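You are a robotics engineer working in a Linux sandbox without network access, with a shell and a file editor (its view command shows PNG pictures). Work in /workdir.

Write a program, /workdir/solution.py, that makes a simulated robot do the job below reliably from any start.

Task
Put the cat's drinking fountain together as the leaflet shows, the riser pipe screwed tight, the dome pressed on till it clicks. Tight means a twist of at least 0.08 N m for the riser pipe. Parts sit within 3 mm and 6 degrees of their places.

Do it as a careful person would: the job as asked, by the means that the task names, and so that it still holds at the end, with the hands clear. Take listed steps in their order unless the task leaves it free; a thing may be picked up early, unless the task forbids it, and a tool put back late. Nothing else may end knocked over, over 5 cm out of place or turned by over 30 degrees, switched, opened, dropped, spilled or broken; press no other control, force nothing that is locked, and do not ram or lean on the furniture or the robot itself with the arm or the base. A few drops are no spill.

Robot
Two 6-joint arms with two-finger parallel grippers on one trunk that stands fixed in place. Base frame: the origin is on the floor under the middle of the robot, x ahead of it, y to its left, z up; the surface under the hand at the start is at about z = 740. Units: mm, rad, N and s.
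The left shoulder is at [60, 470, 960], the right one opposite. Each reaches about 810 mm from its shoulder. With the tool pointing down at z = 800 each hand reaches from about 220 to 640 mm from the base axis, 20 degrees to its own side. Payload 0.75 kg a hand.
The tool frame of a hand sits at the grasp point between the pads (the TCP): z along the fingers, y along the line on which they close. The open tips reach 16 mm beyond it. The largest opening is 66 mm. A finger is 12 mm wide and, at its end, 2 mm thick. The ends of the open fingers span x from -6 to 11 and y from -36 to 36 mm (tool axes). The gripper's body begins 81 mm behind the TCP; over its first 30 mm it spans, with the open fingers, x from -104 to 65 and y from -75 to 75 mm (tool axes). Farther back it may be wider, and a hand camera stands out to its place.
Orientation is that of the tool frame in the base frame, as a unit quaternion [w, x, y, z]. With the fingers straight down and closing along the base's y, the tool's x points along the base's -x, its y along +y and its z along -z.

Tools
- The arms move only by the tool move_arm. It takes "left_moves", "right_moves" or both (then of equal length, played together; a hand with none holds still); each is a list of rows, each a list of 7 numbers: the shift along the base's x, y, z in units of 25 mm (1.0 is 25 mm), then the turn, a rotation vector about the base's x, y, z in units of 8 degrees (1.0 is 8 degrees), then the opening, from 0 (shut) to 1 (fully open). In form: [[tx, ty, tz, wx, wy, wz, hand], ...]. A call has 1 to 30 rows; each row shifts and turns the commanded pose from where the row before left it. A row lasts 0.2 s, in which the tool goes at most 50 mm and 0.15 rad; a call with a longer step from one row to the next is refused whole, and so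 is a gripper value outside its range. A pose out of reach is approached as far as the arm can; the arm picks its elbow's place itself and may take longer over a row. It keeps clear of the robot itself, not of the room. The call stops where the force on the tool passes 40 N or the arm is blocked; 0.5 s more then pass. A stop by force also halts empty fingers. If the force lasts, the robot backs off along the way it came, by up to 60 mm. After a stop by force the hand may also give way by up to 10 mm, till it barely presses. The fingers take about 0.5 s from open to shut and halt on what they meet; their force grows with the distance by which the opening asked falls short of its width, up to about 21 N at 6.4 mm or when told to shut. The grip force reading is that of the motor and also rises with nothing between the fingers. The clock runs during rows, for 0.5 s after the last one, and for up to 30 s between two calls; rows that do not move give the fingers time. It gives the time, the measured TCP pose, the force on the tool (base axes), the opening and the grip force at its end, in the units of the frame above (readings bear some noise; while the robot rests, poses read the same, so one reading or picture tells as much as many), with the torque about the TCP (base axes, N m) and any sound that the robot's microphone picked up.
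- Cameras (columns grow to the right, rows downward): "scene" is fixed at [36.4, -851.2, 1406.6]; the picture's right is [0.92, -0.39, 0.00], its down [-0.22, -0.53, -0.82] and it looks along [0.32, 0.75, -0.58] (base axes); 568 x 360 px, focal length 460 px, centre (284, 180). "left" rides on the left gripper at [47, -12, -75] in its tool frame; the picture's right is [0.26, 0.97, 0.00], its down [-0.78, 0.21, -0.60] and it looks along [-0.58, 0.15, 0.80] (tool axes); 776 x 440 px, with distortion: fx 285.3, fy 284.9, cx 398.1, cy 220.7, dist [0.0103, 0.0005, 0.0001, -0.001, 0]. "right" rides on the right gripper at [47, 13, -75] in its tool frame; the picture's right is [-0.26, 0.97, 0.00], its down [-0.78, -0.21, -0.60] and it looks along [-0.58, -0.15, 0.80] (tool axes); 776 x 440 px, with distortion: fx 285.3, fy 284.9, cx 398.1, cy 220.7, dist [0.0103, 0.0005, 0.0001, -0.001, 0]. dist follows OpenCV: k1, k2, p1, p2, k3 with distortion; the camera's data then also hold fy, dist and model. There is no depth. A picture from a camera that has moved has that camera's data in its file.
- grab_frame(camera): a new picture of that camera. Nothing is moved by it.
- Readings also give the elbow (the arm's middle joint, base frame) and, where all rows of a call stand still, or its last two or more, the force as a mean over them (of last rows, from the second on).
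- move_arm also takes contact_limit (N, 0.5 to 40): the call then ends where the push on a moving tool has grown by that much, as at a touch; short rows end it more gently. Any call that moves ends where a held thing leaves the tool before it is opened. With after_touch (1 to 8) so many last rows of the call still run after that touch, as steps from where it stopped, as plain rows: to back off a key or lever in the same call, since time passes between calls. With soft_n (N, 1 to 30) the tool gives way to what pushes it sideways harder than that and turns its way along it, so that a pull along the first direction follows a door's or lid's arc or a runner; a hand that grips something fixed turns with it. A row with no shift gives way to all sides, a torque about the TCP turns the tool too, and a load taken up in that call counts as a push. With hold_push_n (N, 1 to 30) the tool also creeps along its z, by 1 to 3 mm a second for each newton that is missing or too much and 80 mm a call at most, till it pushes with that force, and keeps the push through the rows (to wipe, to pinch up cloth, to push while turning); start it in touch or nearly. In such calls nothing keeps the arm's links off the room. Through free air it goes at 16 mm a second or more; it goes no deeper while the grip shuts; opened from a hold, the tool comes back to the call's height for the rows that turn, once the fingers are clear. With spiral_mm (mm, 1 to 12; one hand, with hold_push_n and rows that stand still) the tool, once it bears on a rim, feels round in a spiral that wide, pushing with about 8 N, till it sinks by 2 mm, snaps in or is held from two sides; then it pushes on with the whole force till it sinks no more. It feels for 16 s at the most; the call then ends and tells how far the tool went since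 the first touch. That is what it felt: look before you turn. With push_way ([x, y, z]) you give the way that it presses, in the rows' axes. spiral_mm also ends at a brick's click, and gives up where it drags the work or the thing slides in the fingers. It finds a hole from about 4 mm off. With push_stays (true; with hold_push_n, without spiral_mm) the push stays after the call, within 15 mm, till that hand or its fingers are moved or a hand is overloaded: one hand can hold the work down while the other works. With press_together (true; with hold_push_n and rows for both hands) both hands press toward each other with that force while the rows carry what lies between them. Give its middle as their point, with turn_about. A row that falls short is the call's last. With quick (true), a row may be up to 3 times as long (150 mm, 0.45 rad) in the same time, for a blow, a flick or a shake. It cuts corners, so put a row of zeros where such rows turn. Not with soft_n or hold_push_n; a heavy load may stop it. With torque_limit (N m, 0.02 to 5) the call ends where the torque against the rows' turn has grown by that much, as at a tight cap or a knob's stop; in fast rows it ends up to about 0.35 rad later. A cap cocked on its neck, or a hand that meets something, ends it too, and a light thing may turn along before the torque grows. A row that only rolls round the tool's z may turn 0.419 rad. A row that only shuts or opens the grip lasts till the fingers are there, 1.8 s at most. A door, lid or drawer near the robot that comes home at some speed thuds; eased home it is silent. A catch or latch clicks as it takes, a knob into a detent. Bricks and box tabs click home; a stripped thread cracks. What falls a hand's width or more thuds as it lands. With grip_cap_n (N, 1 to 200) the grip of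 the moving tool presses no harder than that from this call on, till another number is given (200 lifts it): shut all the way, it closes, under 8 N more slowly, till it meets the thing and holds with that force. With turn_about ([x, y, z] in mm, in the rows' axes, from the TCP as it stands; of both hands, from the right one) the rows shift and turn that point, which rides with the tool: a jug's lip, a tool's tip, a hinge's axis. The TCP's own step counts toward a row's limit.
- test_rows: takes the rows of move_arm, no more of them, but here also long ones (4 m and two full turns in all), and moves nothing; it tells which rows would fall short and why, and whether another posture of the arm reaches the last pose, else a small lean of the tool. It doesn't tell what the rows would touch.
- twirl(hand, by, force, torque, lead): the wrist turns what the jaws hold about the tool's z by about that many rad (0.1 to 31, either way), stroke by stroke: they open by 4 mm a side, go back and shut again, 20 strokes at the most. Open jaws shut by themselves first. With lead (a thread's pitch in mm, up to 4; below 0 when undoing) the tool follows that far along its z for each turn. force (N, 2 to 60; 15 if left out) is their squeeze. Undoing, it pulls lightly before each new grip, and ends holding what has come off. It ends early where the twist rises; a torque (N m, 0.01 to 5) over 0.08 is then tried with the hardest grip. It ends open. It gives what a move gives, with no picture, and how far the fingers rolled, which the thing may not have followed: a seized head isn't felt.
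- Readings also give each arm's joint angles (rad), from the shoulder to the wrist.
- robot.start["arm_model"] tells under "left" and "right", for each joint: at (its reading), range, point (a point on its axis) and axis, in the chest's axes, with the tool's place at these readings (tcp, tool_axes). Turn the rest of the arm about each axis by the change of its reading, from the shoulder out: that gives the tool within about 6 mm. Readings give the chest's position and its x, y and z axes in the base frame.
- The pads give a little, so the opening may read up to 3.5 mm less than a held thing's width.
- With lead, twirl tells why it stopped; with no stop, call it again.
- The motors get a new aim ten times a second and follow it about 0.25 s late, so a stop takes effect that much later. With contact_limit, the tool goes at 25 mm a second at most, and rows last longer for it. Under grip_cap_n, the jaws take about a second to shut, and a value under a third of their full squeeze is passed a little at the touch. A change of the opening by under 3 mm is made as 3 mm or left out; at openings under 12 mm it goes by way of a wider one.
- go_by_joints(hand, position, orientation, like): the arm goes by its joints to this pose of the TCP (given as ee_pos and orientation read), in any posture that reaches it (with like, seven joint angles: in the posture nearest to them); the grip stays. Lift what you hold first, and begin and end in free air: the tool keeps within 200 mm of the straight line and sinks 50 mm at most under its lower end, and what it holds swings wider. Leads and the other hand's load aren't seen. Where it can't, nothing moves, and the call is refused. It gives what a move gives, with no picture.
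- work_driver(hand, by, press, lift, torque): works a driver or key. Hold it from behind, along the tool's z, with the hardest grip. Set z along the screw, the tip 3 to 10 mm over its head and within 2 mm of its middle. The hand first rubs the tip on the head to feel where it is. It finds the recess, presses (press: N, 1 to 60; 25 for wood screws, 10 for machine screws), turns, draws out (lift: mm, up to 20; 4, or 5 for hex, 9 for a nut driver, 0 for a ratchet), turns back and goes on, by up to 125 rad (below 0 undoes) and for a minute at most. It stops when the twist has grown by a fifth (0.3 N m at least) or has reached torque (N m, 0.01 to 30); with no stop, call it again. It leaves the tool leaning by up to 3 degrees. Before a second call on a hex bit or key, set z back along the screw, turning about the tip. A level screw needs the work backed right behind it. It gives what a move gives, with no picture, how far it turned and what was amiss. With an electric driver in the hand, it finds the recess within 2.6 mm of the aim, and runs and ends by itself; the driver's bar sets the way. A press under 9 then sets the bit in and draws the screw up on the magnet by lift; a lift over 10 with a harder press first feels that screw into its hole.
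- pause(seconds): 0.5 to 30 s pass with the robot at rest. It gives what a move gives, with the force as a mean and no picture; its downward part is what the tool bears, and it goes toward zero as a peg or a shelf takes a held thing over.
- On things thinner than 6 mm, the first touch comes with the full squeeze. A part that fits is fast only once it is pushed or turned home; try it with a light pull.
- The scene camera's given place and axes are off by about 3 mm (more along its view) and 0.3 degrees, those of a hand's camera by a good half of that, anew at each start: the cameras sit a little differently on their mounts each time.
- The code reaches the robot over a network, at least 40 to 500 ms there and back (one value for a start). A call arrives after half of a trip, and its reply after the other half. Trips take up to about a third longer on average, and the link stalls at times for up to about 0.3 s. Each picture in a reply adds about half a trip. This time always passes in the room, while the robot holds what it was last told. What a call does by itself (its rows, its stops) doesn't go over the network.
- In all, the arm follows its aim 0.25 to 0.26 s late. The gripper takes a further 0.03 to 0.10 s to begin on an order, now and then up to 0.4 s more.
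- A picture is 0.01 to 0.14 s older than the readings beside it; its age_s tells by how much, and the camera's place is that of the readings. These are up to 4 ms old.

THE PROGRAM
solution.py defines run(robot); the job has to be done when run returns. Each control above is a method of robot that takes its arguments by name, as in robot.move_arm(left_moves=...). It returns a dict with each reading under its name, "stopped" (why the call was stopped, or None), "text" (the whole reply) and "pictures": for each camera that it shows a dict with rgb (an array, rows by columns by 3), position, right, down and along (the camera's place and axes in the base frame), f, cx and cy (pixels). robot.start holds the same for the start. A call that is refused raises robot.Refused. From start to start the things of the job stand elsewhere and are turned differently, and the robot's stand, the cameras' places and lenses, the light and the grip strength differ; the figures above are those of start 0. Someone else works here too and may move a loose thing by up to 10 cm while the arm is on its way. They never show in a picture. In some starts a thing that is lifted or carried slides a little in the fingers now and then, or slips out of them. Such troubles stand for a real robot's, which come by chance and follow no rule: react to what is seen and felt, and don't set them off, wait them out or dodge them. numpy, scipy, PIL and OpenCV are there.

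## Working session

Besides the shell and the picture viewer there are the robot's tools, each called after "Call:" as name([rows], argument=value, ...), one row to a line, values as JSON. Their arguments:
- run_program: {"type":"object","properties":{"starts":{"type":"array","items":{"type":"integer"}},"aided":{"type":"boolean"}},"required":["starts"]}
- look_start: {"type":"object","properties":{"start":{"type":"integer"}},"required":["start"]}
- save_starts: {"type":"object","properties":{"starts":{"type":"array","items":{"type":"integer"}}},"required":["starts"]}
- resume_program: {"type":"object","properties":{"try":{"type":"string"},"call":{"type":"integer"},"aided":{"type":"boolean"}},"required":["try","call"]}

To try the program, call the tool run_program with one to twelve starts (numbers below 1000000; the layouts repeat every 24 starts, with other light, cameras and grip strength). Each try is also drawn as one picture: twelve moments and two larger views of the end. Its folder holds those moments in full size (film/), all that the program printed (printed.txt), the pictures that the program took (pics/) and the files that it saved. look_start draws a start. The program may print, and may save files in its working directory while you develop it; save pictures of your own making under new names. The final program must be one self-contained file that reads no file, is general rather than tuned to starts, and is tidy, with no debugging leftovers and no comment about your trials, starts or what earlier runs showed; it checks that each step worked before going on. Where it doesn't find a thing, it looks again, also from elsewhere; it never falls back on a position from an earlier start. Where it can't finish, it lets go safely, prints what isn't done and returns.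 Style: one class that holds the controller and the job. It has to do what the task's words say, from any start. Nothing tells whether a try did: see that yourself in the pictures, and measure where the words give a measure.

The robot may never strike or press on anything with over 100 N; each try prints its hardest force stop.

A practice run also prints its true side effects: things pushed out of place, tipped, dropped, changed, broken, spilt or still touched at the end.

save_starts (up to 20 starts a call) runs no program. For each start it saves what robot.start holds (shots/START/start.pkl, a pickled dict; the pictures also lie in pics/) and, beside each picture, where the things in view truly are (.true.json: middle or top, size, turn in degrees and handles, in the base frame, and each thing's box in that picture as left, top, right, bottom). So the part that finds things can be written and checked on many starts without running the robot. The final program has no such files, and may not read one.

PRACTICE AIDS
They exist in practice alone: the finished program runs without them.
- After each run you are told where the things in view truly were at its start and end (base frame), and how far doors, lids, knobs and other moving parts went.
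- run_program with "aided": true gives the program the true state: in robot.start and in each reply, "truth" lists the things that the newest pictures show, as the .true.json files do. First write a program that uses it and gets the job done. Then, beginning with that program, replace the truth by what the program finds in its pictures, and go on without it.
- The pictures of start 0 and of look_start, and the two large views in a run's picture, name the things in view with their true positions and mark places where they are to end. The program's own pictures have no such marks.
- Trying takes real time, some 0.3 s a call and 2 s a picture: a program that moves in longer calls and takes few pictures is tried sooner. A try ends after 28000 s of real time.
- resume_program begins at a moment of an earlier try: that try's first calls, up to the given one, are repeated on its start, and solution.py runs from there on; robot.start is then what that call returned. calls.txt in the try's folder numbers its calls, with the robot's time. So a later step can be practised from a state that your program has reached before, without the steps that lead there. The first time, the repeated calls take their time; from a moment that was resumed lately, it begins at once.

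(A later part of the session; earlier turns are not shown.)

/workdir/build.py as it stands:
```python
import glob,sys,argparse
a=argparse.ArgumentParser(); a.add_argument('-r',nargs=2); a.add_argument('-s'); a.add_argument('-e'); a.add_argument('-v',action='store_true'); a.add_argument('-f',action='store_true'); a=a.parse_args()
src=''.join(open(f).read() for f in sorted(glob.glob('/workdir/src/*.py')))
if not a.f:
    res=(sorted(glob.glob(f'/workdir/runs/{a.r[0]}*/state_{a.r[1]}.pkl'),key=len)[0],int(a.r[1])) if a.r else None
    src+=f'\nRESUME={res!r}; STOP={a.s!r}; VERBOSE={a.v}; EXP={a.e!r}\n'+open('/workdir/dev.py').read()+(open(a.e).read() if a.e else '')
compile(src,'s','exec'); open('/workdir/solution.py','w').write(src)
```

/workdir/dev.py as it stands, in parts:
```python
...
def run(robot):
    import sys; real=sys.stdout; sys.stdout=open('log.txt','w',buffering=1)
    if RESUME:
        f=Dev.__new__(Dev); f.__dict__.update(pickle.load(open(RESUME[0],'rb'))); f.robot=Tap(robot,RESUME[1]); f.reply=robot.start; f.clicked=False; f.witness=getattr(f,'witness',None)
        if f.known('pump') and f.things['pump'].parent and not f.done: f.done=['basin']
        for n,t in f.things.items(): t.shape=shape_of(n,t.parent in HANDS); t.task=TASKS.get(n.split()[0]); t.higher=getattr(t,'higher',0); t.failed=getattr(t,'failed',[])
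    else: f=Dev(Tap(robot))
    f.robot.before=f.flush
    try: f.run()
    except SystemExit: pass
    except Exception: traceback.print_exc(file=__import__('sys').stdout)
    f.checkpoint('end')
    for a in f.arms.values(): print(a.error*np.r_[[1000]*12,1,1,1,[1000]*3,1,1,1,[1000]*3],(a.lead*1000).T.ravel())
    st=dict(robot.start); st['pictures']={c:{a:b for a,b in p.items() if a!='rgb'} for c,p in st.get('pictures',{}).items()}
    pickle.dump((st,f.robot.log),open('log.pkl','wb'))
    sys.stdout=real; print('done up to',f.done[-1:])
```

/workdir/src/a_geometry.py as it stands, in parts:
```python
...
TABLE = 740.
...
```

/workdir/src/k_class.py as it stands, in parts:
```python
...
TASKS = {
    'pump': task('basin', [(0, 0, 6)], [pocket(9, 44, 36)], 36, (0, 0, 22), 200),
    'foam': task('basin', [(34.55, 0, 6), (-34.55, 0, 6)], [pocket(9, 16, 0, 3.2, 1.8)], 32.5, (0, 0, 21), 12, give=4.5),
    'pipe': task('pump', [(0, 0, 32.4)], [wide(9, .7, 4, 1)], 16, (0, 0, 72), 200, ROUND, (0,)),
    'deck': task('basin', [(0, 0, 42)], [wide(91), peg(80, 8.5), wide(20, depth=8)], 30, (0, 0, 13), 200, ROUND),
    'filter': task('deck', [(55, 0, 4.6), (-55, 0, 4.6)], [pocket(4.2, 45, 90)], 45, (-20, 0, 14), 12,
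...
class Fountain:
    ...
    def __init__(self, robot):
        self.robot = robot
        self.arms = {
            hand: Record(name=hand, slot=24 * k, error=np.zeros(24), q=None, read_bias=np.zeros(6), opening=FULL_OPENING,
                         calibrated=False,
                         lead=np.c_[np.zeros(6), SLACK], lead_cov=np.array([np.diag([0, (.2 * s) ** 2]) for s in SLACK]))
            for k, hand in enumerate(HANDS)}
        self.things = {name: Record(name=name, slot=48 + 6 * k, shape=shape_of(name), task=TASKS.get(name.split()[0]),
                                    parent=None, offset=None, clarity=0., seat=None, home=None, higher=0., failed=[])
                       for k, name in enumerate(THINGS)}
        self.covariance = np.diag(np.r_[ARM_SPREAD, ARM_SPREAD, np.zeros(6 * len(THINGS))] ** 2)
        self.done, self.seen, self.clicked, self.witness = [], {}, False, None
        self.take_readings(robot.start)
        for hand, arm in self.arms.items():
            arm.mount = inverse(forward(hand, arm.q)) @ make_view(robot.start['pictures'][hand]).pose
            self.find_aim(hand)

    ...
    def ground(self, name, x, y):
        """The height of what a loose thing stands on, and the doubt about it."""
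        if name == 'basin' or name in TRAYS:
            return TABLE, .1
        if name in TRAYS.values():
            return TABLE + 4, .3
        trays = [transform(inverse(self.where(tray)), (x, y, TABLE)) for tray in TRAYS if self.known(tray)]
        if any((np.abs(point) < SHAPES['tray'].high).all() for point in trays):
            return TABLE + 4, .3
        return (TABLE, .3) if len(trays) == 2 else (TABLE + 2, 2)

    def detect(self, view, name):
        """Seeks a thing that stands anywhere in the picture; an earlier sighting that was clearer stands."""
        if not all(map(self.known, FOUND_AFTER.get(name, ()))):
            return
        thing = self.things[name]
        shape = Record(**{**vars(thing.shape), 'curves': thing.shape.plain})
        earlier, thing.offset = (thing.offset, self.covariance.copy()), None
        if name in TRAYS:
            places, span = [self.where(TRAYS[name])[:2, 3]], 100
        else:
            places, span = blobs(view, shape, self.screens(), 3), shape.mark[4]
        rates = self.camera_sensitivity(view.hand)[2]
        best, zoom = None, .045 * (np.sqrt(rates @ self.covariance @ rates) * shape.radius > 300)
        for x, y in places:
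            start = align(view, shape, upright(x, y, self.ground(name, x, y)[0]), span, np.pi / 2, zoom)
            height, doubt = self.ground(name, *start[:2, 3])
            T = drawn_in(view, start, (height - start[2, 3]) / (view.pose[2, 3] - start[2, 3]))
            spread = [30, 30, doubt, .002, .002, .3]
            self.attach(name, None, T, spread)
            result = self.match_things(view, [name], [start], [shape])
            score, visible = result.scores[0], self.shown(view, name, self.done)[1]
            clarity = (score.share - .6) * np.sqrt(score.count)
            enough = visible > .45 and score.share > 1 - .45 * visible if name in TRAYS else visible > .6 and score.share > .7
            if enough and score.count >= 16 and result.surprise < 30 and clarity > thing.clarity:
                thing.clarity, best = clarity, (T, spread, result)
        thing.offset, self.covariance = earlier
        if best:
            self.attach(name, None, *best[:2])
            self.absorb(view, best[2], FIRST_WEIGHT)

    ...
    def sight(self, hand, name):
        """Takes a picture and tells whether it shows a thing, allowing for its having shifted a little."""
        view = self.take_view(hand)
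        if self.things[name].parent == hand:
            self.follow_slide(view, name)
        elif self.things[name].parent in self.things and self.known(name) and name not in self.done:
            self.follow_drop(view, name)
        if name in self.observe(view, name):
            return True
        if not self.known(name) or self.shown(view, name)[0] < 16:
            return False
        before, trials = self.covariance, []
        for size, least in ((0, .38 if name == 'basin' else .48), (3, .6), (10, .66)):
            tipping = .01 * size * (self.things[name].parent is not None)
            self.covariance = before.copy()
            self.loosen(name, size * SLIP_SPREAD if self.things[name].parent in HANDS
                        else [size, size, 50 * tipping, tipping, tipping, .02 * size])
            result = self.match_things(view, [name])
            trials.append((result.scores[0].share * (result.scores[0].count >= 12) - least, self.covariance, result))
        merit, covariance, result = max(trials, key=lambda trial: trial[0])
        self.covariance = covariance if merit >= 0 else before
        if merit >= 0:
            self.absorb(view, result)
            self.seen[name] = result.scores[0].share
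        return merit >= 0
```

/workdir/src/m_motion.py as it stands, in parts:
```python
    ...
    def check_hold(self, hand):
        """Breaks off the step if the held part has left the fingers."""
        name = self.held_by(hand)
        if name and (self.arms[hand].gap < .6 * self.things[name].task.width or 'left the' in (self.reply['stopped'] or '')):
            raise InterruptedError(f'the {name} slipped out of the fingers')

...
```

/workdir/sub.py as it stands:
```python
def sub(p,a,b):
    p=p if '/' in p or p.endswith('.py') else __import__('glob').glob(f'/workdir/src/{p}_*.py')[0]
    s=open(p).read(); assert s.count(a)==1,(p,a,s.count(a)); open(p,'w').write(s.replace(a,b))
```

View /workdir/pics/a.png

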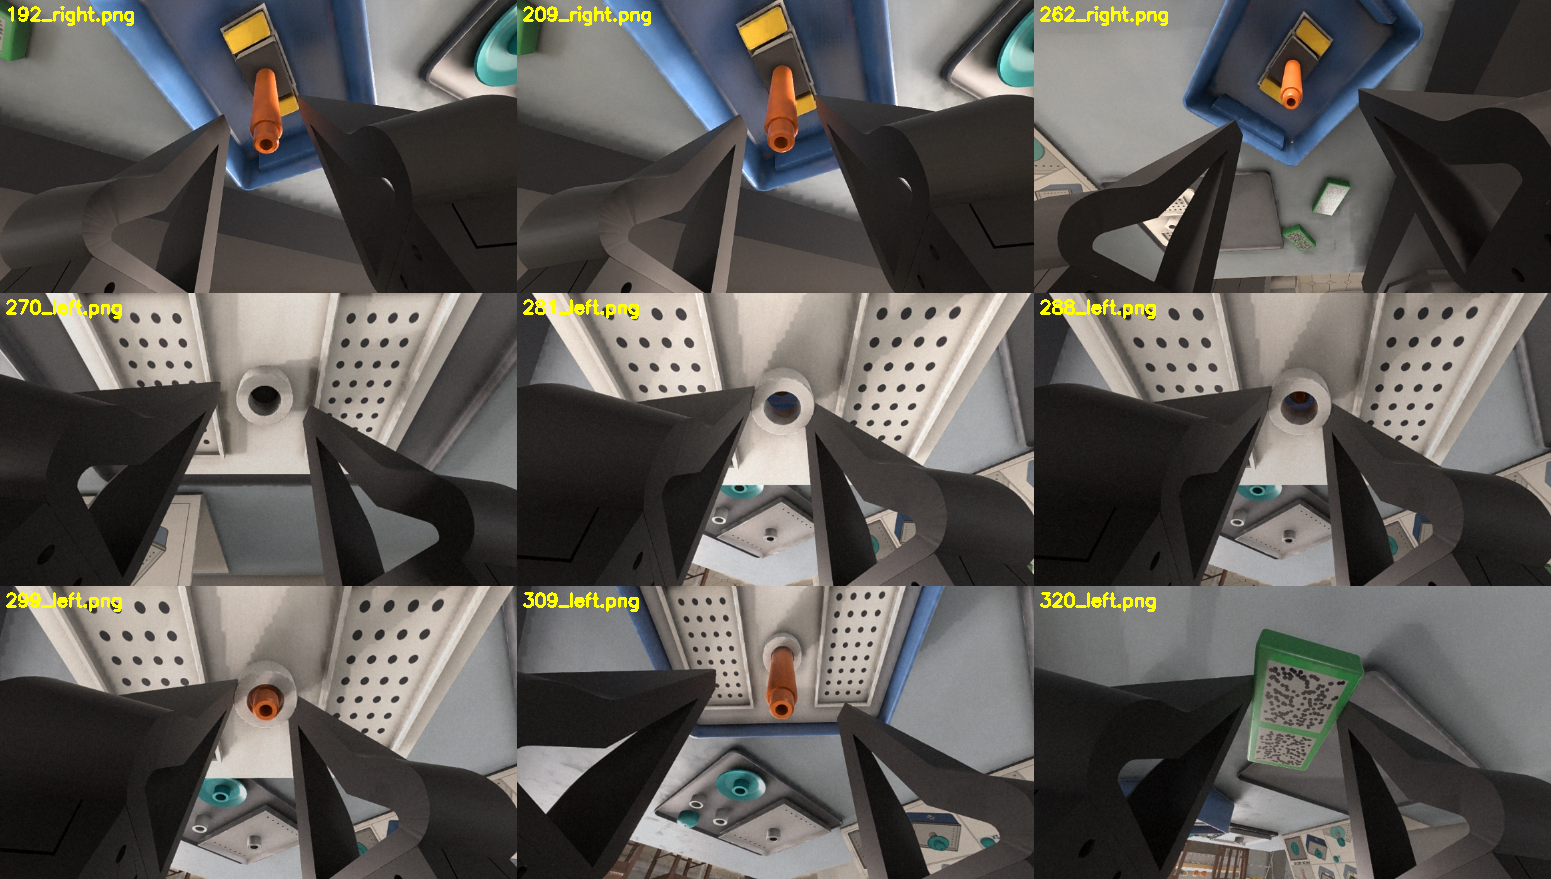

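Call:
run_program(starts=[134,135,136,137,138,139,140,141,142,143,144,145])

```text
start 134: the program ran to its end; ended at 823 s after 448 calls; force stops 0; side effects: none; picture: runs/052_start134/film.png
truly, at the start (base frame, mm): fountain basin middle [553.0, -74.0, 771.0], turned -110.0 degrees; water pump middle [491.0, 121.0, 764.0], turned -79.0 degrees; foam block middle [279.0, 172.0, 755.0], turned 104.0 degrees; foam block middle [424.0, 101.0, 759.0], turned -81.0 degrees; filter deck middle [604.0, 210.0, 752.0], turned -87.0 degrees; carbon filter middle [449.0, 296.0, 751.0], turned -90.0 degrees; carbon filter middle [483.0, 206.0, 751.0], turned 14.0 degrees; drinking dish middle [600.0, -373.0, 757.0], turned -90.0 degrees; spacer middle [469.0, -408.0, 755.0], turned 31.0 degrees; cascade saucer middle [448.0, -301.0, 753.0], turned -90.0 degrees; riser pipe middle [423.0, -395.0, 791.0], turned -90.0 degrees; bubbler dome middle [445.0, -465.0, 755.0], turned -90.0 degrees; dish tray middle [535.0, -373.0, 749.0], turned -90.0 degrees; filter tray middle [537.0, 207.0, 745.0], turned -87.0 degrees; fountain leaflet middle [812.0, -203.0, 873.0], turned -92.0 degrees
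truly, at the end (base frame, mm): fountain basin middle [300.0, -20.0, 771.0], turned -112.0 degrees; filter deck middle [301.0, -19.0, 790.0], turned -112.0 degrees; carbon filter middle [280.0, -71.0, 794.0], turned -112.0 degrees; carbon filter middle [321.0, 32.0, 794.0], turned -112.0 degrees; drinking dish middle [301.0, -19.0, 809.0], turned -112.0 degrees; spacer middle [300.0, -20.0, 833.0], turned 71.0 degrees; cascade saucer middle [300.0, -20.0, 853.0], turned -51.0 degrees; riser pipe middle [300.0, -20.0, 826.0], turned 134.0 degrees; bubbler dome middle [300.0, -20.0, 874.0], turned -23.0 degrees; dish tray middle [535.0, -373.0, 749.0], turned -90.0 degrees; filter tray middle [537.0, 207.0, 745.0], turned -87.0 degrees
the dish slipped out of the fingers
The fountain is put together.

start 135: the program ran to its end; ended at 841 s after 469 calls; force stops 0; side effects: none; picture: runs/052_start135/film.png
truly, at the start (base frame, mm): fountain basin middle [522.0, 12.0, 771.0], turned -177.0 degrees; water pump middle [485.0, 224.0, 764.0], turned -82.0 degrees; foam block middle [311.0, 284.0, 755.0], turned -5.0 degrees; foam block middle [417.0, 207.0, 759.0], turned -84.0 degrees; filter deck middle [603.0, 307.0, 752.0], turned -90.0 degrees; carbon filter middle [370.0, 467.0, 747.0], turned -73.0 degrees; carbon filter middle [452.0, 323.0, 751.0], turned -87.0 degrees; drinking dish middle [600.0, -273.0, 757.0], turned -90.0 degrees; cascade saucer middle [448.0, -201.0, 753.0], turned -90.0 degrees; riser pipe middle [423.0, -295.0, 791.0], turned -90.0 degrees; bubbler dome middle [445.0, -365.0, 755.0], turned -90.0 degrees; filter tray middle [535.0, 307.0, 745.0], turned -90.0 degrees
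truly, at the end (base frame, mm): fountain basin middle [322.0, 0.0, 771.0], turned -176.0 degrees; filter deck middle [322.0, 0.0, 790.0], turned -176.0 degrees; carbon filter middle [267.0, -4.0, 794.0], turned -176.0 degrees; carbon filter middle [378.0, 5.0, 794.0], turned -176.0 degrees; drinking dish middle [323.0, 1.0, 809.0], turned 4.0 degrees; spacer middle [322.0, 0.0, 833.0], turned -42.0 degrees; cascade saucer middle [322.0, 0.0, 853.0], turned -56.0 degrees; riser pipe middle [322.0, 0.0, 826.0], turned 120.0 degrees; bubbler dome middle [322.0, 0.0, 874.0], turned -87.0 degrees; filter tray middle [535.0, 307.0, 745.0], turned -90.0 degrees; dish tray middle [535.0, -273.0, 749.0], turned -90.0 degrees
The fountain is put together.

start 136: the program ran to its end; ended at 884 s after 461 calls; force stops 0; side effects: none; picture: runs/052_start136/film.png
truly, at the start (base frame, mm): fountain basin middle [521.0, 12.0, 771.0], turned 82.0 degrees; water pump middle [485.0, 224.0, 764.0], turned -82.0 degrees; foam block middle [281.0, 257.0, 755.0], turned 134.0 degrees; foam block middle [417.0, 207.0, 759.0], turned -84.0 degrees; filter deck middle [603.0, 307.0, 752.0], turned -90.0 degrees; carbon filter middle [452.0, 400.0, 751.0], turned -93.0 degrees; carbon filter middle [447.0, 313.0, 751.0], turned -154.0 degrees; drinking dish middle [608.0, -292.0, 757.0], turned -93.0 degrees; spacer middle [254.0, -240.0, 751.0], turned 155.0 degrees; cascade saucer middle [460.0, -212.0, 753.0], turned -93.0 degrees; riser pipe middle [430.0, -304.0, 791.0], turned -93.0 degrees; bubbler dome middle [448.0, -375.0, 755.0], turned -93.0 degrees; filter tray middle [535.0, 307.0, 745.0], turned -90.0 degrees; dish tray middle [543.0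, -288.0, 749.0], turned -93.0 degrees
truly, at the end (base frame, mm): fountain basin middle [328.0, 4.0, 771.0], turned 81.0 degrees; filter deck middle [328.0, 5.0, 790.0], turned -100.0 degrees; carbon filter middle [318.0, -50.0, 794.0], turned -100.0 degrees; carbon filter middle [337.0, 60.0, 794.0], turned -100.0 degrees; drinking dish middle [328.0, 5.0, 809.0], turned -99.0 degrees; cascade saucer middle [328.0, 4.0, 853.0], turned -70.0 degrees; riser pipe middle [328.0, 4.0, 826.0], turned 142.0 degrees; bubbler dome middle [328.0, 4.0, 874.0], turned -70.0 degrees; filter tray middle [535.0, 307.0, 745.0], turned -90.0 degrees; dish tray middle [543.0, -288.0, 749.0], turned -93.0 degrees
The fountain is put together.

start 137: the program ran to its end; ended at 781 s after 420 calls; force stops 0; side effects: none; picture: runs/052_start137/film.png
truly, at the start (base frame, mm): fountain basin middle [542.0, -70.0, 771.0], turned 176.0 degrees; water pump middle [485.0, 124.0, 764.0], turned -82.0 degrees; foam block middle [324.0, 205.0, 755.0], turned -54.0 degrees; foam block middle [417.0, 107.0, 759.0], turned -84.0 degrees; filter deck middle [603.0, 207.0, 752.0], turned -90.0 degrees; carbon filter middle [452.0, 300.0, 751.0], turned -93.0 degrees; carbon filter middle [446.0, 211.0, 751.0], turned 18.0 degrees; drinking dish middle [600.0, -373.0, 757.0], turned -90.0 degrees; spacer middle [463.0, -381.0, 755.0], turned -93.0 degrees; cascade saucer middle [448.0, -301.0, 753.0], turned -90.0 degrees; riser pipe middle [423.0, -395.0, 791.0], turned -90.0 degrees; bubbler dome middle [445.0, -465.0, 755.0], turned -90.0 degrees; filter tray middle [535.0, 207.0, 745.0], turned -90.0 degrees; dish tray middle [535.0, -373.0, 749.0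], turned -90.0 degrees
truly, at the end (base frame, mm): fountain basin middle [311.0, 4.0, 771.0], turned 154.0 degrees; filter deck middle [312.0, 5.0, 790.0], turned 155.0 degrees; carbon filter middle [362.0, -19.0, 794.0], turned 155.0 degrees; carbon filter middle [262.0, 29.0, 794.0], turned -25.0 degrees; drinking dish middle [312.0, 5.0, 809.0], turned -26.0 degrees; cascade saucer middle [311.0, 4.0, 853.0], turned -56.0 degrees; riser pipe middle [311.0, 4.0, 826.0], turned 160.0 degrees; bubbler dome middle [311.0, 4.0, 874.0], turned 38.0 degrees; dish tray middle [535.0, -373.0, 749.0], turned -90.0 degrees; filter tray middle [535.0, 207.0, 745.0], turned -90.0 degrees
The fountain is put together.

start 138: the program ran to its end; ended at 785 s after 425 calls; force stops 0; side effects: none; picture: runs/052_start138/film.png
truly, at the start (base frame, mm): fountain basin middle [535.0, 17.0, 771.0], turned 83.0 degrees; water pump middle [485.0, 224.0, 764.0], turned -82.0 degrees; foam block middle [362.0, 320.0, 755.0], turned 97.0 degrees; foam block middle [417.0, 207.0, 759.0], turned -84.0 degrees; filter deck middle [603.0, 307.0, 752.0], turned -90.0 degrees; carbon filter middle [452.0, 400.0, 751.0], turned -93.0 degrees; carbon filter middle [452.0, 323.0, 751.0], turned -87.0 degrees; drinking dish middle [600.0, -273.0, 757.0], turned -90.0 degrees; spacer middle [483.0, -303.0, 755.0], turned -90.0 degrees; cascade saucer middle [448.0, -201.0, 753.0], turned -90.0 degrees; riser pipe middle [423.0, -295.0, 791.0], turned -90.0 degrees; bubbler dome middle [445.0, -365.0, 755.0], turned -90.0 degrees; dish tray middle [535.0, -273.0, 749.0], turned -90.0 degrees; filter tray middle [535.0, 307.0, 745.0], turned -90.0 degrees
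truly, at the end (base frame, mm): fountain basin middle [316.0, 9.0, 771.0], turned 77.0 degrees; filter deck middle [317.0, 10.0, 790.0], turned -103.0 degrees; carbon filter middle [305.0, -44.0, 794.0], turned -103.0 degrees; carbon filter middle [329.0, 64.0, 794.0], turned 77.0 degrees; drinking dish middle [317.0, 10.0, 809.0], turned -103.0 degrees; spacer middle [317.0, 10.0, 833.0], turned -31.0 degrees; cascade saucer middle [317.0, 10.0, 853.0], turned -73.0 degrees; riser pipe middle [317.0, 9.0, 826.0], turned 133.0 degrees; bubbler dome middle [317.0, 9.0, 874.0], turned -41.0 degrees; filter tray middle [535.0, 307.0, 745.0], turned -90.0 degrees; dish tray middle [535.0, -273.0, 749.0], turned -90.0 degrees
The fountain is put together.

start 139: the program ran to its end; ended at 953 s after 447 calls; force stops 0; side effects: none; picture: runs/052_start139/film.png
truly, at the start (base frame, mm): fountain basin middle [531.0, -96.0, 771.0], turned -97.0 degrees; water pump middle [485.0, 124.0, 764.0], turned -82.0 degrees; foam block middle [417.0, 157.0, 759.0], turned -96.0 degrees; foam block middle [417.0, 107.0, 759.0], turned -84.0 degrees; filter deck middle [603.0, 207.0, 752.0], turned -90.0 degrees; carbon filter middle [452.0, 300.0, 751.0], turned -93.0 degrees; carbon filter middle [295.0, 149.0, 747.0], turned 167.0 degrees; drinking dish middle [600.0, -373.0, 757.0], turned -90.0 degrees; spacer middle [483.0, -403.0, 755.0], turned -90.0 degrees; cascade saucer middle [448.0, -301.0, 753.0], turned -90.0 degrees; riser pipe middle [423.0, -395.0, 791.0], turned -90.0 degrees; bubbler dome middle [445.0, -465.0, 755.0], turned -90.0 degrees; dish tray middle [535.0, -373.0, 749.0], turned -90.0 degrees; filter tray middle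 [535.0, 207.0, 745.0], turned -90.0 degrees
truly, at the end (base frame, mm): fountain basin middle [292.0, -31.0, 771.0], turned -99.0 degrees; filter deck middle [292.0, -30.0, 790.0], turned -98.0 degrees; carbon filter middle [301.0, 24.0, 794.0], turned 81.0 degrees; carbon filter middle [284.0, -85.0, 794.0], turned -98.0 degrees; drinking dish middle [292.0, -30.0, 809.0], turned -99.0 degrees; cascade saucer middle [292.0, -31.0, 853.0], turned -38.0 degrees; riser pipe middle [292.0, -31.0, 826.0], turned 142.0 degrees; bubbler dome middle [292.0, -31.0, 874.0], turned -43.0 degrees; dish tray middle [535.0, -373.0, 749.0], turned -90.0 degrees; filter tray middle [535.0, 207.0, 745.0], turned -90.0 degrees
The fountain is put together.

start 140: the program ran to its end; ended at 666 s after 303 calls; force stops 0; side effects: none; picture: runs/052_start140/film.png
truly, at the start (base frame, mm): fountain basin middle [526.0, -66.0, 771.0], turned -77.0 degrees; water pump middle [477.0, 124.0, 764.0], turned -83.0 degrees; foam block middle [422.0, 164.0, 759.0], turned -143.0 degrees; foam block middle [409.0, 107.0, 759.0], turned -85.0 degrees; filter deck middle [596.0, 205.0, 752.0], turned -91.0 degrees; carbon filter middle [445.0, 300.0, 751.0], turned -94.0 degrees; carbon filter middle [445.0, 223.0, 751.0], turned -88.0 degrees; drinking dish middle [610.0, -388.0, 757.0], turned -93.0 degrees; spacer middle [251.0, -370.0, 751.0], turned -150.0 degrees; cascade saucer middle [461.0, -309.0, 753.0], turned -93.0 degrees; riser pipe middle [432.0, -402.0, 791.0], turned -93.0 degrees; bubbler dome middle [450.0, -473.0, 755.0], turned -93.0 degrees; dish tray middle [545.0, -385.0, 749.0], turned -93.0 degrees; filter tray middle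 [528.0, 206.0, 745.0], turned -91.0 degrees
truly, at the end (base frame, mm): fountain basin middle [306.0, -5.0, 771.0], turned -38.0 degrees; water pump middle [306.0, -5.0, 766.0], turned -39.0 degrees; foam block middle [334.0, -27.0, 761.0], turned 142.0 degrees; foam block middle [280.0, 16.0, 761.0], turned -38.0 degrees; filter deck middle [418.0, 104.0, 759.0], turned 146.0 degrees; carbon filter middle [446.0, 300.0, 751.0], turned -94.0 degrees; carbon filter middle [454.0, 234.0, 751.0], turned -96.0 degrees; drinking dish middle [610.0, -388.0, 757.0], turned -93.0 degrees; spacer middle [251.0, -370.0, 751.0], turned -150.0 degrees; cascade saucer middle [461.0, -309.0, 753.0], turned -93.0 degrees; riser pipe middle [306.0, -5.0, 826.0], turned 145.0 degrees; bubbler dome middle [450.0, -473.0, 755.0], turned -93.0 degrees; dish tray middle [545.0, -385.0, 749.0], turned -93.0 degrees; filter tray middle [528.0, 206.0, 745.0], turned -91.0 degrees
the deck slipped out of the fingers
I can't find the deck
Not done: deck, filter 1, filter 2, dish, spacer, saucer, dome

start 141: the program ran to its end; ended at 854 s after 414 calls; force stops 0; side effects: none; picture: runs/052_start141/film.png
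truly, at the start (base frame, mm): fountain basin middle [568.0, 107.0, 771.0], turned -155.0 degrees; water pump middle [488.0, 302.0, 764.0], turned -81.0 degrees; foam block middle [347.0, 363.0, 755.0], turned 32.0 degrees; foam block middle [420.0, 284.0, 759.0], turned -83.0 degrees; filter deck middle [604.0, 388.0, 752.0], turned -89.0 degrees; carbon filter middle [451.0, 477.0, 751.0], turned -92.0 degrees; carbon filter middle [452.0, 400.0, 751.0], turned -86.0 degrees; drinking dish middle [600.0, -173.0, 757.0], turned -90.0 degrees; spacer middle [483.0, -203.0, 755.0], turned -90.0 degrees; cascade saucer middle [448.0, -101.0, 753.0], turned -90.0 degrees; riser pipe middle [423.0, -195.0, 791.0], turned -90.0 degrees; bubbler dome middle [445.0, -265.0, 755.0], turned -90.0 degrees; filter tray middle [536.0, 386.0, 745.0], turned -89.0 degrees; dish tray middle [535.0, -173.0, 749.0], turned -90.0 degrees
truly, at the end (base frame, mm): fountain basin middle [320.0, -12.0, 771.0], turned -124.0 degrees; filter deck middle [321.0, -12.0, 790.0], turned -124.0 degrees; carbon filter middle [351.0, 35.0, 794.0], turned -124.0 degrees; carbon filter middle [290.0, -58.0, 794.0], turned -124.0 degrees; drinking dish middle [321.0, -12.0, 809.0], turned -124.0 degrees; spacer middle [320.0, -12.0, 833.0], turned -50.0 degrees; cascade saucer middle [320.0, -12.0, 853.0], turned -64.0 degrees; riser pipe middle [320.0, -12.0, 826.0], turned 127.0 degrees; bubbler dome middle [320.0, -12.0, 874.0], turned -64.0 degrees; filter tray middle [536.0, 386.0, 745.0], turned -89.0 degrees; dish tray middle [538.0, -176.0, 749.0], turned -90.0 degrees
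The fountain is put together.

start 142: the program ran to its end; ended at 876 s after 447 calls; force stops 0; side effects: none; picture: runs/052_start142/film.png
truly, at the start (base frame, mm): fountain basin middle [552.0, -64.0, 771.0], turned -6.0 degrees; water pump middle [485.0, 92.0, 764.0], turned -82.0 degrees; foam block middle [287.0, 167.0, 755.0], turned 19.0 degrees; foam block middle [416.0, 75.0, 759.0], turned -84.0 degrees; filter deck middle [603.0, 174.0, 752.0], turned -90.0 degrees; carbon filter middle [452.0, 268.0, 751.0], turned -93.0 degrees; carbon filter middle [472.0, 187.0, 751.0], turned 80.0 degrees; drinking dish middle [605.0, -391.0, 757.0], turned -92.0 degrees; spacer middle [249.0, -404.0, 751.0], turned -1.0 degrees; cascade saucer middle [455.0, -314.0, 753.0], turned -92.0 degrees; riser pipe middle [427.0, -408.0, 791.0], turned -92.0 degrees; bubbler dome middle [447.0, -478.0, 755.0], turned -92.0 degrees; dish tray middle [540.0, -389.0, 749.0], turned -92.0 degrees; filter tray middle [535.0, 175.0, 745.0], turned -90.0 degrees
truly, at the end (base frame, mm): fountain basin middle [320.0, -20.0, 771.0], turned -25.0 degrees; filter deck middle [321.0, -20.0, 790.0], turned 155.0 degrees; carbon filter middle [271.0, 4.0, 794.0], turned 155.0 degrees; carbon filter middle [372.0, -43.0, 794.0], turned -25.0 degrees; drinking dish middle [322.0, -20.0, 809.0], turned -25.0 degrees; spacer middle [321.0, -20.0, 833.0], turned -79.0 degrees; cascade saucer middle [321.0, -20.0, 853.0], turned -54.0 degrees; riser pipe middle [321.0, -20.0, 826.0], turned 137.0 degrees; bubbler dome middle [321.0, -19.0, 875.0], turned 37.0 degrees; dish tray middle [540.0, -389.0, 749.0], turned -92.0 degrees; filter tray middle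 [535.0, 175.0, 745.0], turned -90.0 degrees
The fountain is put together.

start 143: the program ran to its end; ended at 766 s after 431 calls; force stops 0; side effects: none; picture: runs/052_start143/film.png
truly, at the start (base frame, mm): fountain basin middle [528.0, 27.0, 771.0], turned 103.0 degrees; water pump middle [485.0, 224.0, 764.0], turned -82.0 degrees; foam block middle [323.0, 281.0, 755.0], turned -37.0 degrees; foam block middle [417.0, 207.0, 759.0], turned -84.0 degrees; filter deck middle [603.0, 307.0, 752.0], turned -90.0 degrees; carbon filter middle [452.0, 400.0, 751.0], turned -93.0 degrees; carbon filter middle [452.0, 323.0, 751.0], turned -87.0 degrees; drinking dish middle [607.0, -283.0, 757.0], turned -89.0 degrees; spacer middle [484.0, -283.0, 755.0], turned -178.0 degrees; cascade saucer middle [454.0, -214.0, 753.0], turned -89.0 degrees; riser pipe middle [430.0, -308.0, 791.0], turned -89.0 degrees; bubbler dome middle [453.0, -378.0, 755.0], turned -89.0 degrees; filter tray middle [535.0, 307.0, 745.0], turned -90.0 degrees; dish tray middle [542.0, -284.0, 749.0], turned -89.0 degrees
truly, at the end (base frame, mm): fountain basin middle [307.0, 4.0, 771.0], turned 86.0 degrees; filter deck middle [307.0, 5.0, 790.0], turned -94.0 degrees; carbon filter middle [311.0, 60.0, 794.0], turned -94.0 degrees; carbon filter middle [303.0, -51.0, 794.0], turned -94.0 degrees; drinking dish middle [307.0, 5.0, 809.0], turned -94.0 degrees; cascade saucer middle [308.0, 5.0, 853.0], turned -55.0 degrees; riser pipe middle [307.0, 4.0, 826.0], turned 133.0 degrees; bubbler dome middle [307.0, 4.0, 874.0], turned -91.0 degrees; filter tray middle [535.0, 307.0, 745.0], turned -90.0 degrees; dish tray middle [542.0, -284.0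, 749.0], turned -89.0 degrees
The fountain is put together.

start 144: the program ran to its end; ended at 955 s after 483 calls; force stops 0; side effects: none; picture: runs/052_start144/film.png
truly, at the start (base frame, mm): fountain basin middle [585.0, -87.0, 771.0], turned 80.0 degrees; water pump middle [485.0, 124.0, 764.0], turned -82.0 degrees; foam block middle [426.0, 218.0, 759.0], turned 63.0 degrees; foam block middle [417.0, 107.0, 759.0], turned -84.0 degrees; filter deck middle [603.0, 207.0, 752.0], turned -90.0 degrees; carbon filter middle [452.0, 300.0, 751.0], turned -93.0 degrees; carbon filter middle [273.0, 160.0, 747.0], turned 143.0 degrees; drinking dish middle [600.0, -373.0, 757.0], turned -90.0 degrees; spacer middle [325.0, -378.0, 751.0], turned 77.0 degrees; cascade saucer middle [448.0, -301.0, 753.0], turned -90.0 degrees; riser pipe middle [423.0, -395.0, 791.0], turned -90.0 degrees; bubbler dome middle [445.0, -465.0, 755.0], turned -90.0 degrees; filter tray middle [535.0, 207.0, 745.0], turned -90.0 degrees; dish tray middle [535.0, -373.0, 749.0], turned -90.0 degrees
truly, at the end (base frame, mm): fountain basin middle [282.0, -27.0, 771.0], turned 81.0 degrees; filter deck middle [282.0, -26.0, 790.0], turned -99.0 degrees; carbon filter middle [273.0, -81.0, 794.0], turned -99.0 degrees; carbon filter middle [290.0, 29.0, 794.0], turned 81.0 degrees; drinking dish middle [282.0, -26.0, 809.0], turned -99.0 degrees; spacer middle [282.0, -27.0, 833.0], turned 128.0 degrees; cascade saucer middle [282.0, -27.0, 853.0], turned -39.0 degrees; riser pipe middle [282.0, -27.0, 826.0], turned 141.0 degrees; dish tray middle [535.0, -373.0, 749.0], turned -90.0 degrees; filter tray middle [535.0, 207.0, 745.0], turned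 -90.0 degrees
The fountain is put together.

start 145: the program ran to its end; ended at 916 s after 479 calls; force stops 0; side effects: none; picture: runs/052_start145/film.png
truly, at the start (base frame, mm): fountain basin middle [538.0, -28.0, 771.0], turned -173.0 degrees; water pump middle [535.0, 174.0, 764.0], turned -82.0 degrees; foam block middle [323.0, 194.0, 755.0], turned -2.0 degrees; foam block middle [467.0, 157.0, 759.0], turned -84.0 degrees; filter deck middle [653.0, 257.0, 752.0], turned -90.0 degrees; carbon filter middle [502.0, 350.0, 751.0], turned -93.0 degrees; carbon filter middle [502.0, 273.0, 751.0], turned -87.0 degrees; drinking dish middle [660.0, -343.0, 757.0], turned -92.0 degrees; spacer middle [353.0, -323.0, 751.0], turned 94.0 degrees; cascade saucer middle [511.0, -265.0, 753.0], turned -92.0 degrees; riser pipe middle [483.0, -358.0, 791.0], turned -92.0 degrees; bubbler dome middle [502.0, -429.0, 755.0], turned -92.0 degrees; filter tray middle [585.0, 257.0, 745.0], turned -90.0 degrees
truly, at the end (base frame, mm): fountain basin middle [323.0, -1.0, 771.0], turned -172.0 degrees; drinking dish middle [324.0, 1.0, 809.0], turned 8.0 degrees; cascade saucer middle [323.0, -1.0, 853.0], turned -50.0 degrees; riser pipe middle [323.0, 0.0, 826.0], turned 125.0 degrees; bubbler dome middle [323.0, 0.0, 874.0], turned -85.0 degrees; dish tray middle [596.0, -340.0, 749.0], turned -92.0 degrees; filter tray middle [585.0, 257.0, 745.0], turned -90.0 degrees
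The fountain is put together.
```

```bash
cd /workdir; md5sum solution.py
sed -n '230,303p' runs/052_start140/calls.txt | paste - - - - ; ls runs/052_start140/pics | grep png | tail -32 | tr '\n' ' '; ls runs/052_start140/film
```

```text
9a9a802bd1e7db495c38ab41a0366c5e  solution.py
230 508.1 s move_arm	231 510.0 s move_arm	232 513.2 s move_arm	233 514.7 s move_arm
234 516.3 s move_arm	235 518.0 s move_arm	236 519.5 s move_arm	237 521.1 s move_arm
238 522.2 s move_arm	239 524.4 s move_arm	240 525.9 s move_arm	241 526.1 s grab_frame
242 531.9 s move_arm	243 538.0 s move_arm	244 538.2 s grab_frame	245 546.1 s move_arm
246 546.3 s grab_frame	247 548.3 s move_arm	248 548.6 s grab_frame	249 550.8 s move_arm
250 552.3 s move_arm	251 553.9 s move_arm	252 555.5 s move_arm	253 557.9 s move_arm
254 559.8 s move_arm	255 560.1 s grab_frame	256 567.5 s move_arm	257 572.6 s move_arm
258 572.9 s grab_frame	259 576.1 s move_arm	260 576.4 s grab_frame	261 579.7 s move_arm
262 579.9 s grab_frame	263 583.7 s move_arm	264 584.0 s grab_frame	265 589.0 s move_arm
266 591.1 s move_arm	267 591.4 s grab_frame	268 594.7 s move_arm	269 594.9 s grab_frame
270 598.2 s move_arm	271 598.5 s grab_frame	272 602.1 s move_arm	273 602.3 s grab_frame
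274 607.0 s move_arm	275 609.3 s move_arm	276 609.6 s grab_frame	277 613.8 s move_arm
278 614.1 s grab_frame	279 618.1 s move_arm	280 618.3 s grab_frame	281 621.6 s move_arm
282 621.8 s grab_frame	283 625.8 s move_arm	284 626.0 s grab_frame	285 629.8 s move_arm
286 630.0 s grab_frame	287 634.6 s move_arm	288 636.9 s move_arm	289 637.3 s grab_frame
290 641.6 s move_arm	291 641.9 s grab_frame	292 645.3 s move_arm	293 645.5 s grab_frame
294 648.9 s move_arm	295 649.1 s grab_frame	296 653.1 s move_arm	297 653.3 s grab_frame
298 657.3 s move_arm	299 657.5 s grab_frame	300 660.1 s move_arm	301 661.6 s move_arm
302 662.6 s move_arm	303 666.0 s move_arm		
207_right.png 214_right.png 216_right.png 235_right.png 248_right.png 250_right.png 268_right.png 283_right.png 287_left.png 289_left.png 291_left.png 298_left.png 302_left.png 304_left.png 306_left.png 308_left.png 311_right.png 313_right.png 316_right.png 318_right.png 321_left.png 323_left.png 325_left.png 327_left.png 329_left.png 332_left.png 335_right.png 337_right.png 339_right.png 341_right.png 343_right.png 345_right.png 00_0s.png
01_27s.png
02_54s.png
03_93s.png
04_127s.png
05_165s.png
06_209s.png
07_264s.png
08_329s.png
09_457s.png
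10_567s.png
11_666s.png
```

View /workdir/runs/052_start140/film.png

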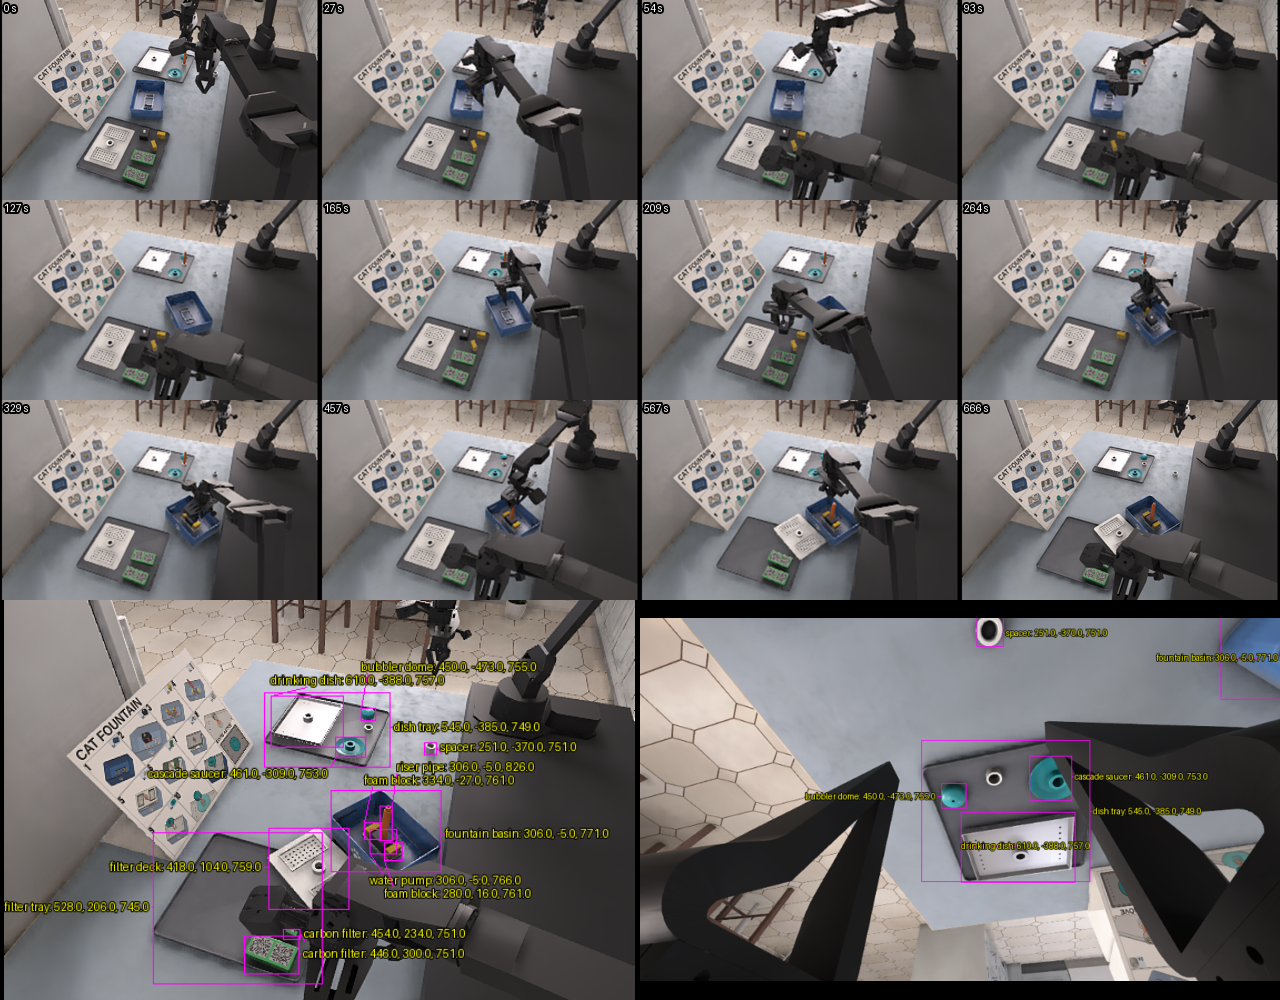

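```bash
cd /workdir; echo tries: $(ls -d runs/0[2-5]*_start* | wc -l); grep -H 'slipped out' runs/*/log.txt runs/*/printed.txt 2>/dev/null | cut -c1-100 | sort -u; echo; grep -l 'left the' runs/*/log.txt | wc -l;  grep -H -m1 'left the' runs/*/log.txt | cut -c1-260 | tail -20
python - <<'E'
import cv2,numpy as np
d='runs/052_start140/pics/'
ns=['298_left','302_left','304_left','306_left','308_left','321_left','327_left','329_left','332_left']
ims=[]
for n in ns:
    im=cv2.resize(cv2.imread(d+n+'.png'),(517,293)); cv2.putText(im,n,(5,20),0,.7,(0,255,255),2); ims.append(im)
cv2.imwrite('pics/a.png',np.vstack([np.hstack(ims[k:k+3]) for k in range(0,9,3)]))
E
```

```text
tries: 181
runs/031_start1/log.txt:the filter 2 slipped out of the fingers
runs/031_start1/printed.txt:the filter 2 slipped out of the fingers
runs/032_start2/log.txt:the pump slipped out of the fingers
runs/032_start2/printed.txt:the pump slipped out of the fingers
runs/032_start25/log.txt:the dish slipped out of the fingers
runs/032_start25/log.txt:the filter 1 slipped out of the fingers
runs/032_start25/printed.txt:the dish slipped out of the fingers
runs/032_start25/printed.txt:the filter 1 slipped out of the fingers
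runs/033_start13/log.txt:the filter 1 slipped out of the fingers
runs/035_start10/log.txt:the pipe slipped out of the fingers
runs/038_start51/log.txt:the dish slipped out of the fingers
runs/039_start64/log.txt:the dish slipped out of the fingers
runs/043_start83/log.txt:the filter 2 slipped out of the fingers
runs/045_start93/log.txt:the deck slipped out of the fingers
runs/048_start99/log.txt:the pump slipped out of the fingers
runs/052_start134/printed.txt:the dish slipped out of the fingers
runs/052_start140/printed.txt:the deck slipped out of the fingers

10
runs/031_start1/log.txt:   [298] move_arm stopped in row 7 (left hand): the held thing left the tool; the commanded pose is now the measured one ['stopped in row 7 (left hand): the held thing left the tool; the commanded pose is now the measured one']
runs/032_start2/log.txt:   [57] move_arm stopped in row 5 (left hand): the held thing left the tool; the commanded pose is now the measured one ['stopped in row 5 (left hand): the held thing left the tool; the commanded pose is now the measured one']
runs/032_start25/log.txt:   [291] move_arm stopped in row 6 (left hand): the held thing left the tool; the commanded pose is now the measured one ['stopped in row 6 (left hand): the held thing left the tool; the commanded pose is now the measured one']
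runs/033_start13/log.txt:   [266] move_arm stopped in row 6 (left hand): the held thing left the tool; the commanded pose is now the measured one ['stopped in row 6 (left hand): the held thing left the tool; the commanded pose is now the measured one']
runs/035_start10/log.txt:   [199] move_arm stopped in row 6 (right hand): the held thing left the tool; the commanded pose is now the measured one ['stopped in row 6 (right hand): the held thing left the tool; the commanded pose is now the measured one']
runs/038_start51/log.txt:   [344] move_arm stopped in row 6 (right hand): the held thing left the tool; the commanded pose is now the measured one ['stopped in row 6 (right hand): the held thing left the tool; the commanded pose is now the measured one']
runs/039_start64/log.txt:   [323] move_arm stopped in row 7 (right hand): the held thing left the tool; the commanded pose is now the measured one ['stopped in row 7 (right hand): the held thing left the tool; the commanded pose is now the measured one']
runs/043_start83/log.txt:   [287] move_arm stopped in row 6 (left hand): the held thing left the tool; the commanded pose is now the measured one ['stopped in row 6 (left hand): the held thing left the tool; the commanded pose is now the measured one']
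runs/045_start93/log.txt:   [224] move_arm stopped in row 7 (left hand): the held thing left the tool; the commanded pose is now the measured one ['stopped in row 7 (left hand): the held thing left the tool; the commanded pose is now the measured one']
runs/048_start99/log.txt:   [69] move_arm stopped in row 5 (left hand): the held thing left the tool; the commanded pose is now the measured one ['stopped in row 5 (left hand): the held thing left the tool; the commanded pose is now the measured one']
```

View /workdir/pics/a.png

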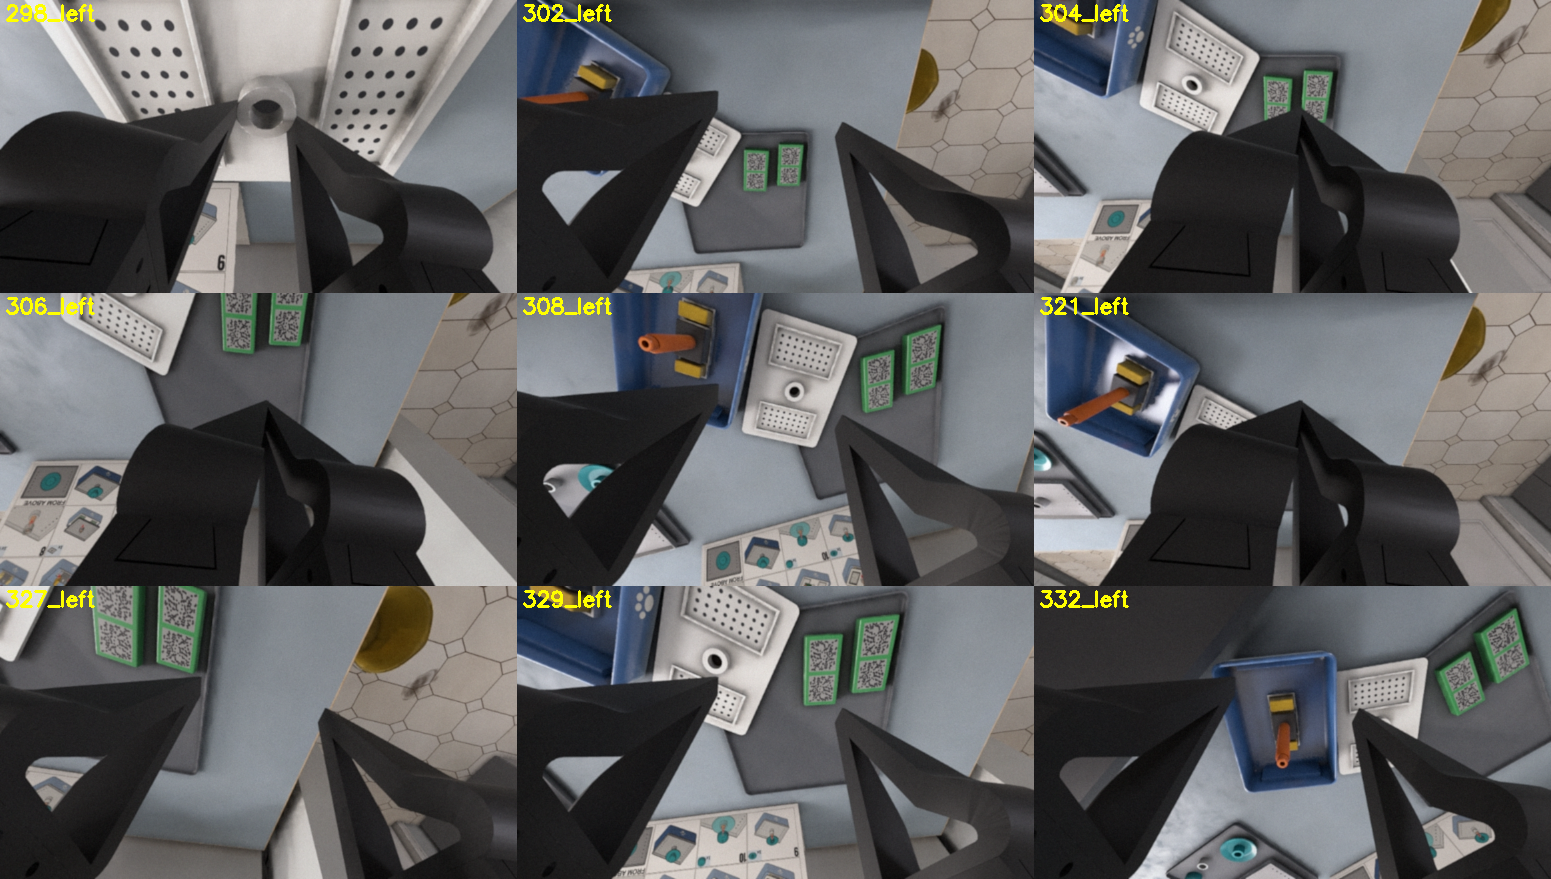

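```bash
cd /workdir; python - <<'E'
from sub import sub
sub('k',"seat=None, home=None, higher=0., failed=[])","seat=None, home=None, higher=0., failed=[],\n                                    fallen=False)")
sub('k','''        """The height of what a loose thing stands on, and the doubt about it."""
''','''        """The height of what a loose thing stands on, and the doubt about it; what has fallen may lie on a rim."""
        if self.things[name].fallen:
            return TABLE + 6, 6
''')
sub('k',"best, zoom = None, .045 * (np.sqrt(rates @ self.covariance @ rates) * shape.radius > 300)",
"zoom = .045 * (thing.fallen or np.sqrt(rates @ self.covariance @ rates) * shape.radius > 300)\n        best, tilt = None, .07 if thing.fallen else .002")
sub('k',"spread = [30, 30, doubt, .002, .002, .3]","spread = [30, 30, doubt, tilt, tilt, .3]")
sub('k',"tipping = .01 * size * (self.things[name].parent is not None)","tipping = .01 * size * (self.things[name].parent is not None or self.things[name].fallen)")
sub('m',"""            raise InterruptedError(f'the {name} slipped""","""            self.things[name].fallen = True
            raise InterruptedError(f'the {name} slipped""")
s=open('dev.py').read().replace("t.failed=getattr(t,'failed',[])","t.failed=getattr(t,'failed',[]); t.fallen=getattr(t,'fallen',False)")
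open('dev.py','w').write(s)
s=open('off.py').read().replace("t.task=TASKS.get(n.split()[0])\n    if state","t.task=TASKS.get(n.split()[0]); t.fallen=getattr(t,'fallen',False)\n    if state")
open('off.py','w').write(s)
E
python build.py; cat e1.py | head -30; cat rep.sh
```

```text
def experiment(s,hand,name):
    if 'foam' not in name: return Fountain.put(s,hand,name)
    th=s.things[name]; gate=th.task.gates[0]; seat=th.seat.copy()
    s.travel(hand, s.holding(name, gate.height + 20)); s.watch(hand,name); s.quiet=True
    for dx in (-3,3,-2,2,-1,1):
        th.seat=pose((dx*np.sign(seat[0,3]),0,0))@seat
        s.tuck(hand,name,gate,0); s.move(hand, s.holding(name, max(gate.past - 6, -3)), step=3, free=False); th.seat=seat; s.watch(hand,name)
        m=s.offset_from_seat(name); P=s.where(name)[:2,3]
        t=min([t for t in s.robot.truth if t['name']=='foam block'],key=lambda t:np.hypot(*(np.array(t['centre'][:2])-P)))
        print('EXP',name,dx,'h',t['centre'][2]-761,'tilt',t['tilt'],'belief',tw(m),s.arms[hand].gap)
        s.move(hand, raised(s.tool(hand), 20), step=4, free=False); s.watch(hand,name)
    s.quiet=False
    return Fountain.put(s,hand,name)
# rep.sh RUN : short report of a batch
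for d in /workdir/runs/$1_start*; do echo "--- $(basename $d) $(grep -E '^=== ' $d/log.txt | grep -v -E 'press' | sed -E 's/=== (.*) at call ([0-9]+).*/\1:\2/; s/put [a-z]+( [12])?/+/' | tr '\n' ' ')"; grep -E "NOT SEEN|STOPPED|slipped|can't|move_arm|Traceback|Error|Not done|put together" $d/log.txt | grep -v "heard: snap'\]" | cut -c1-170; done
```

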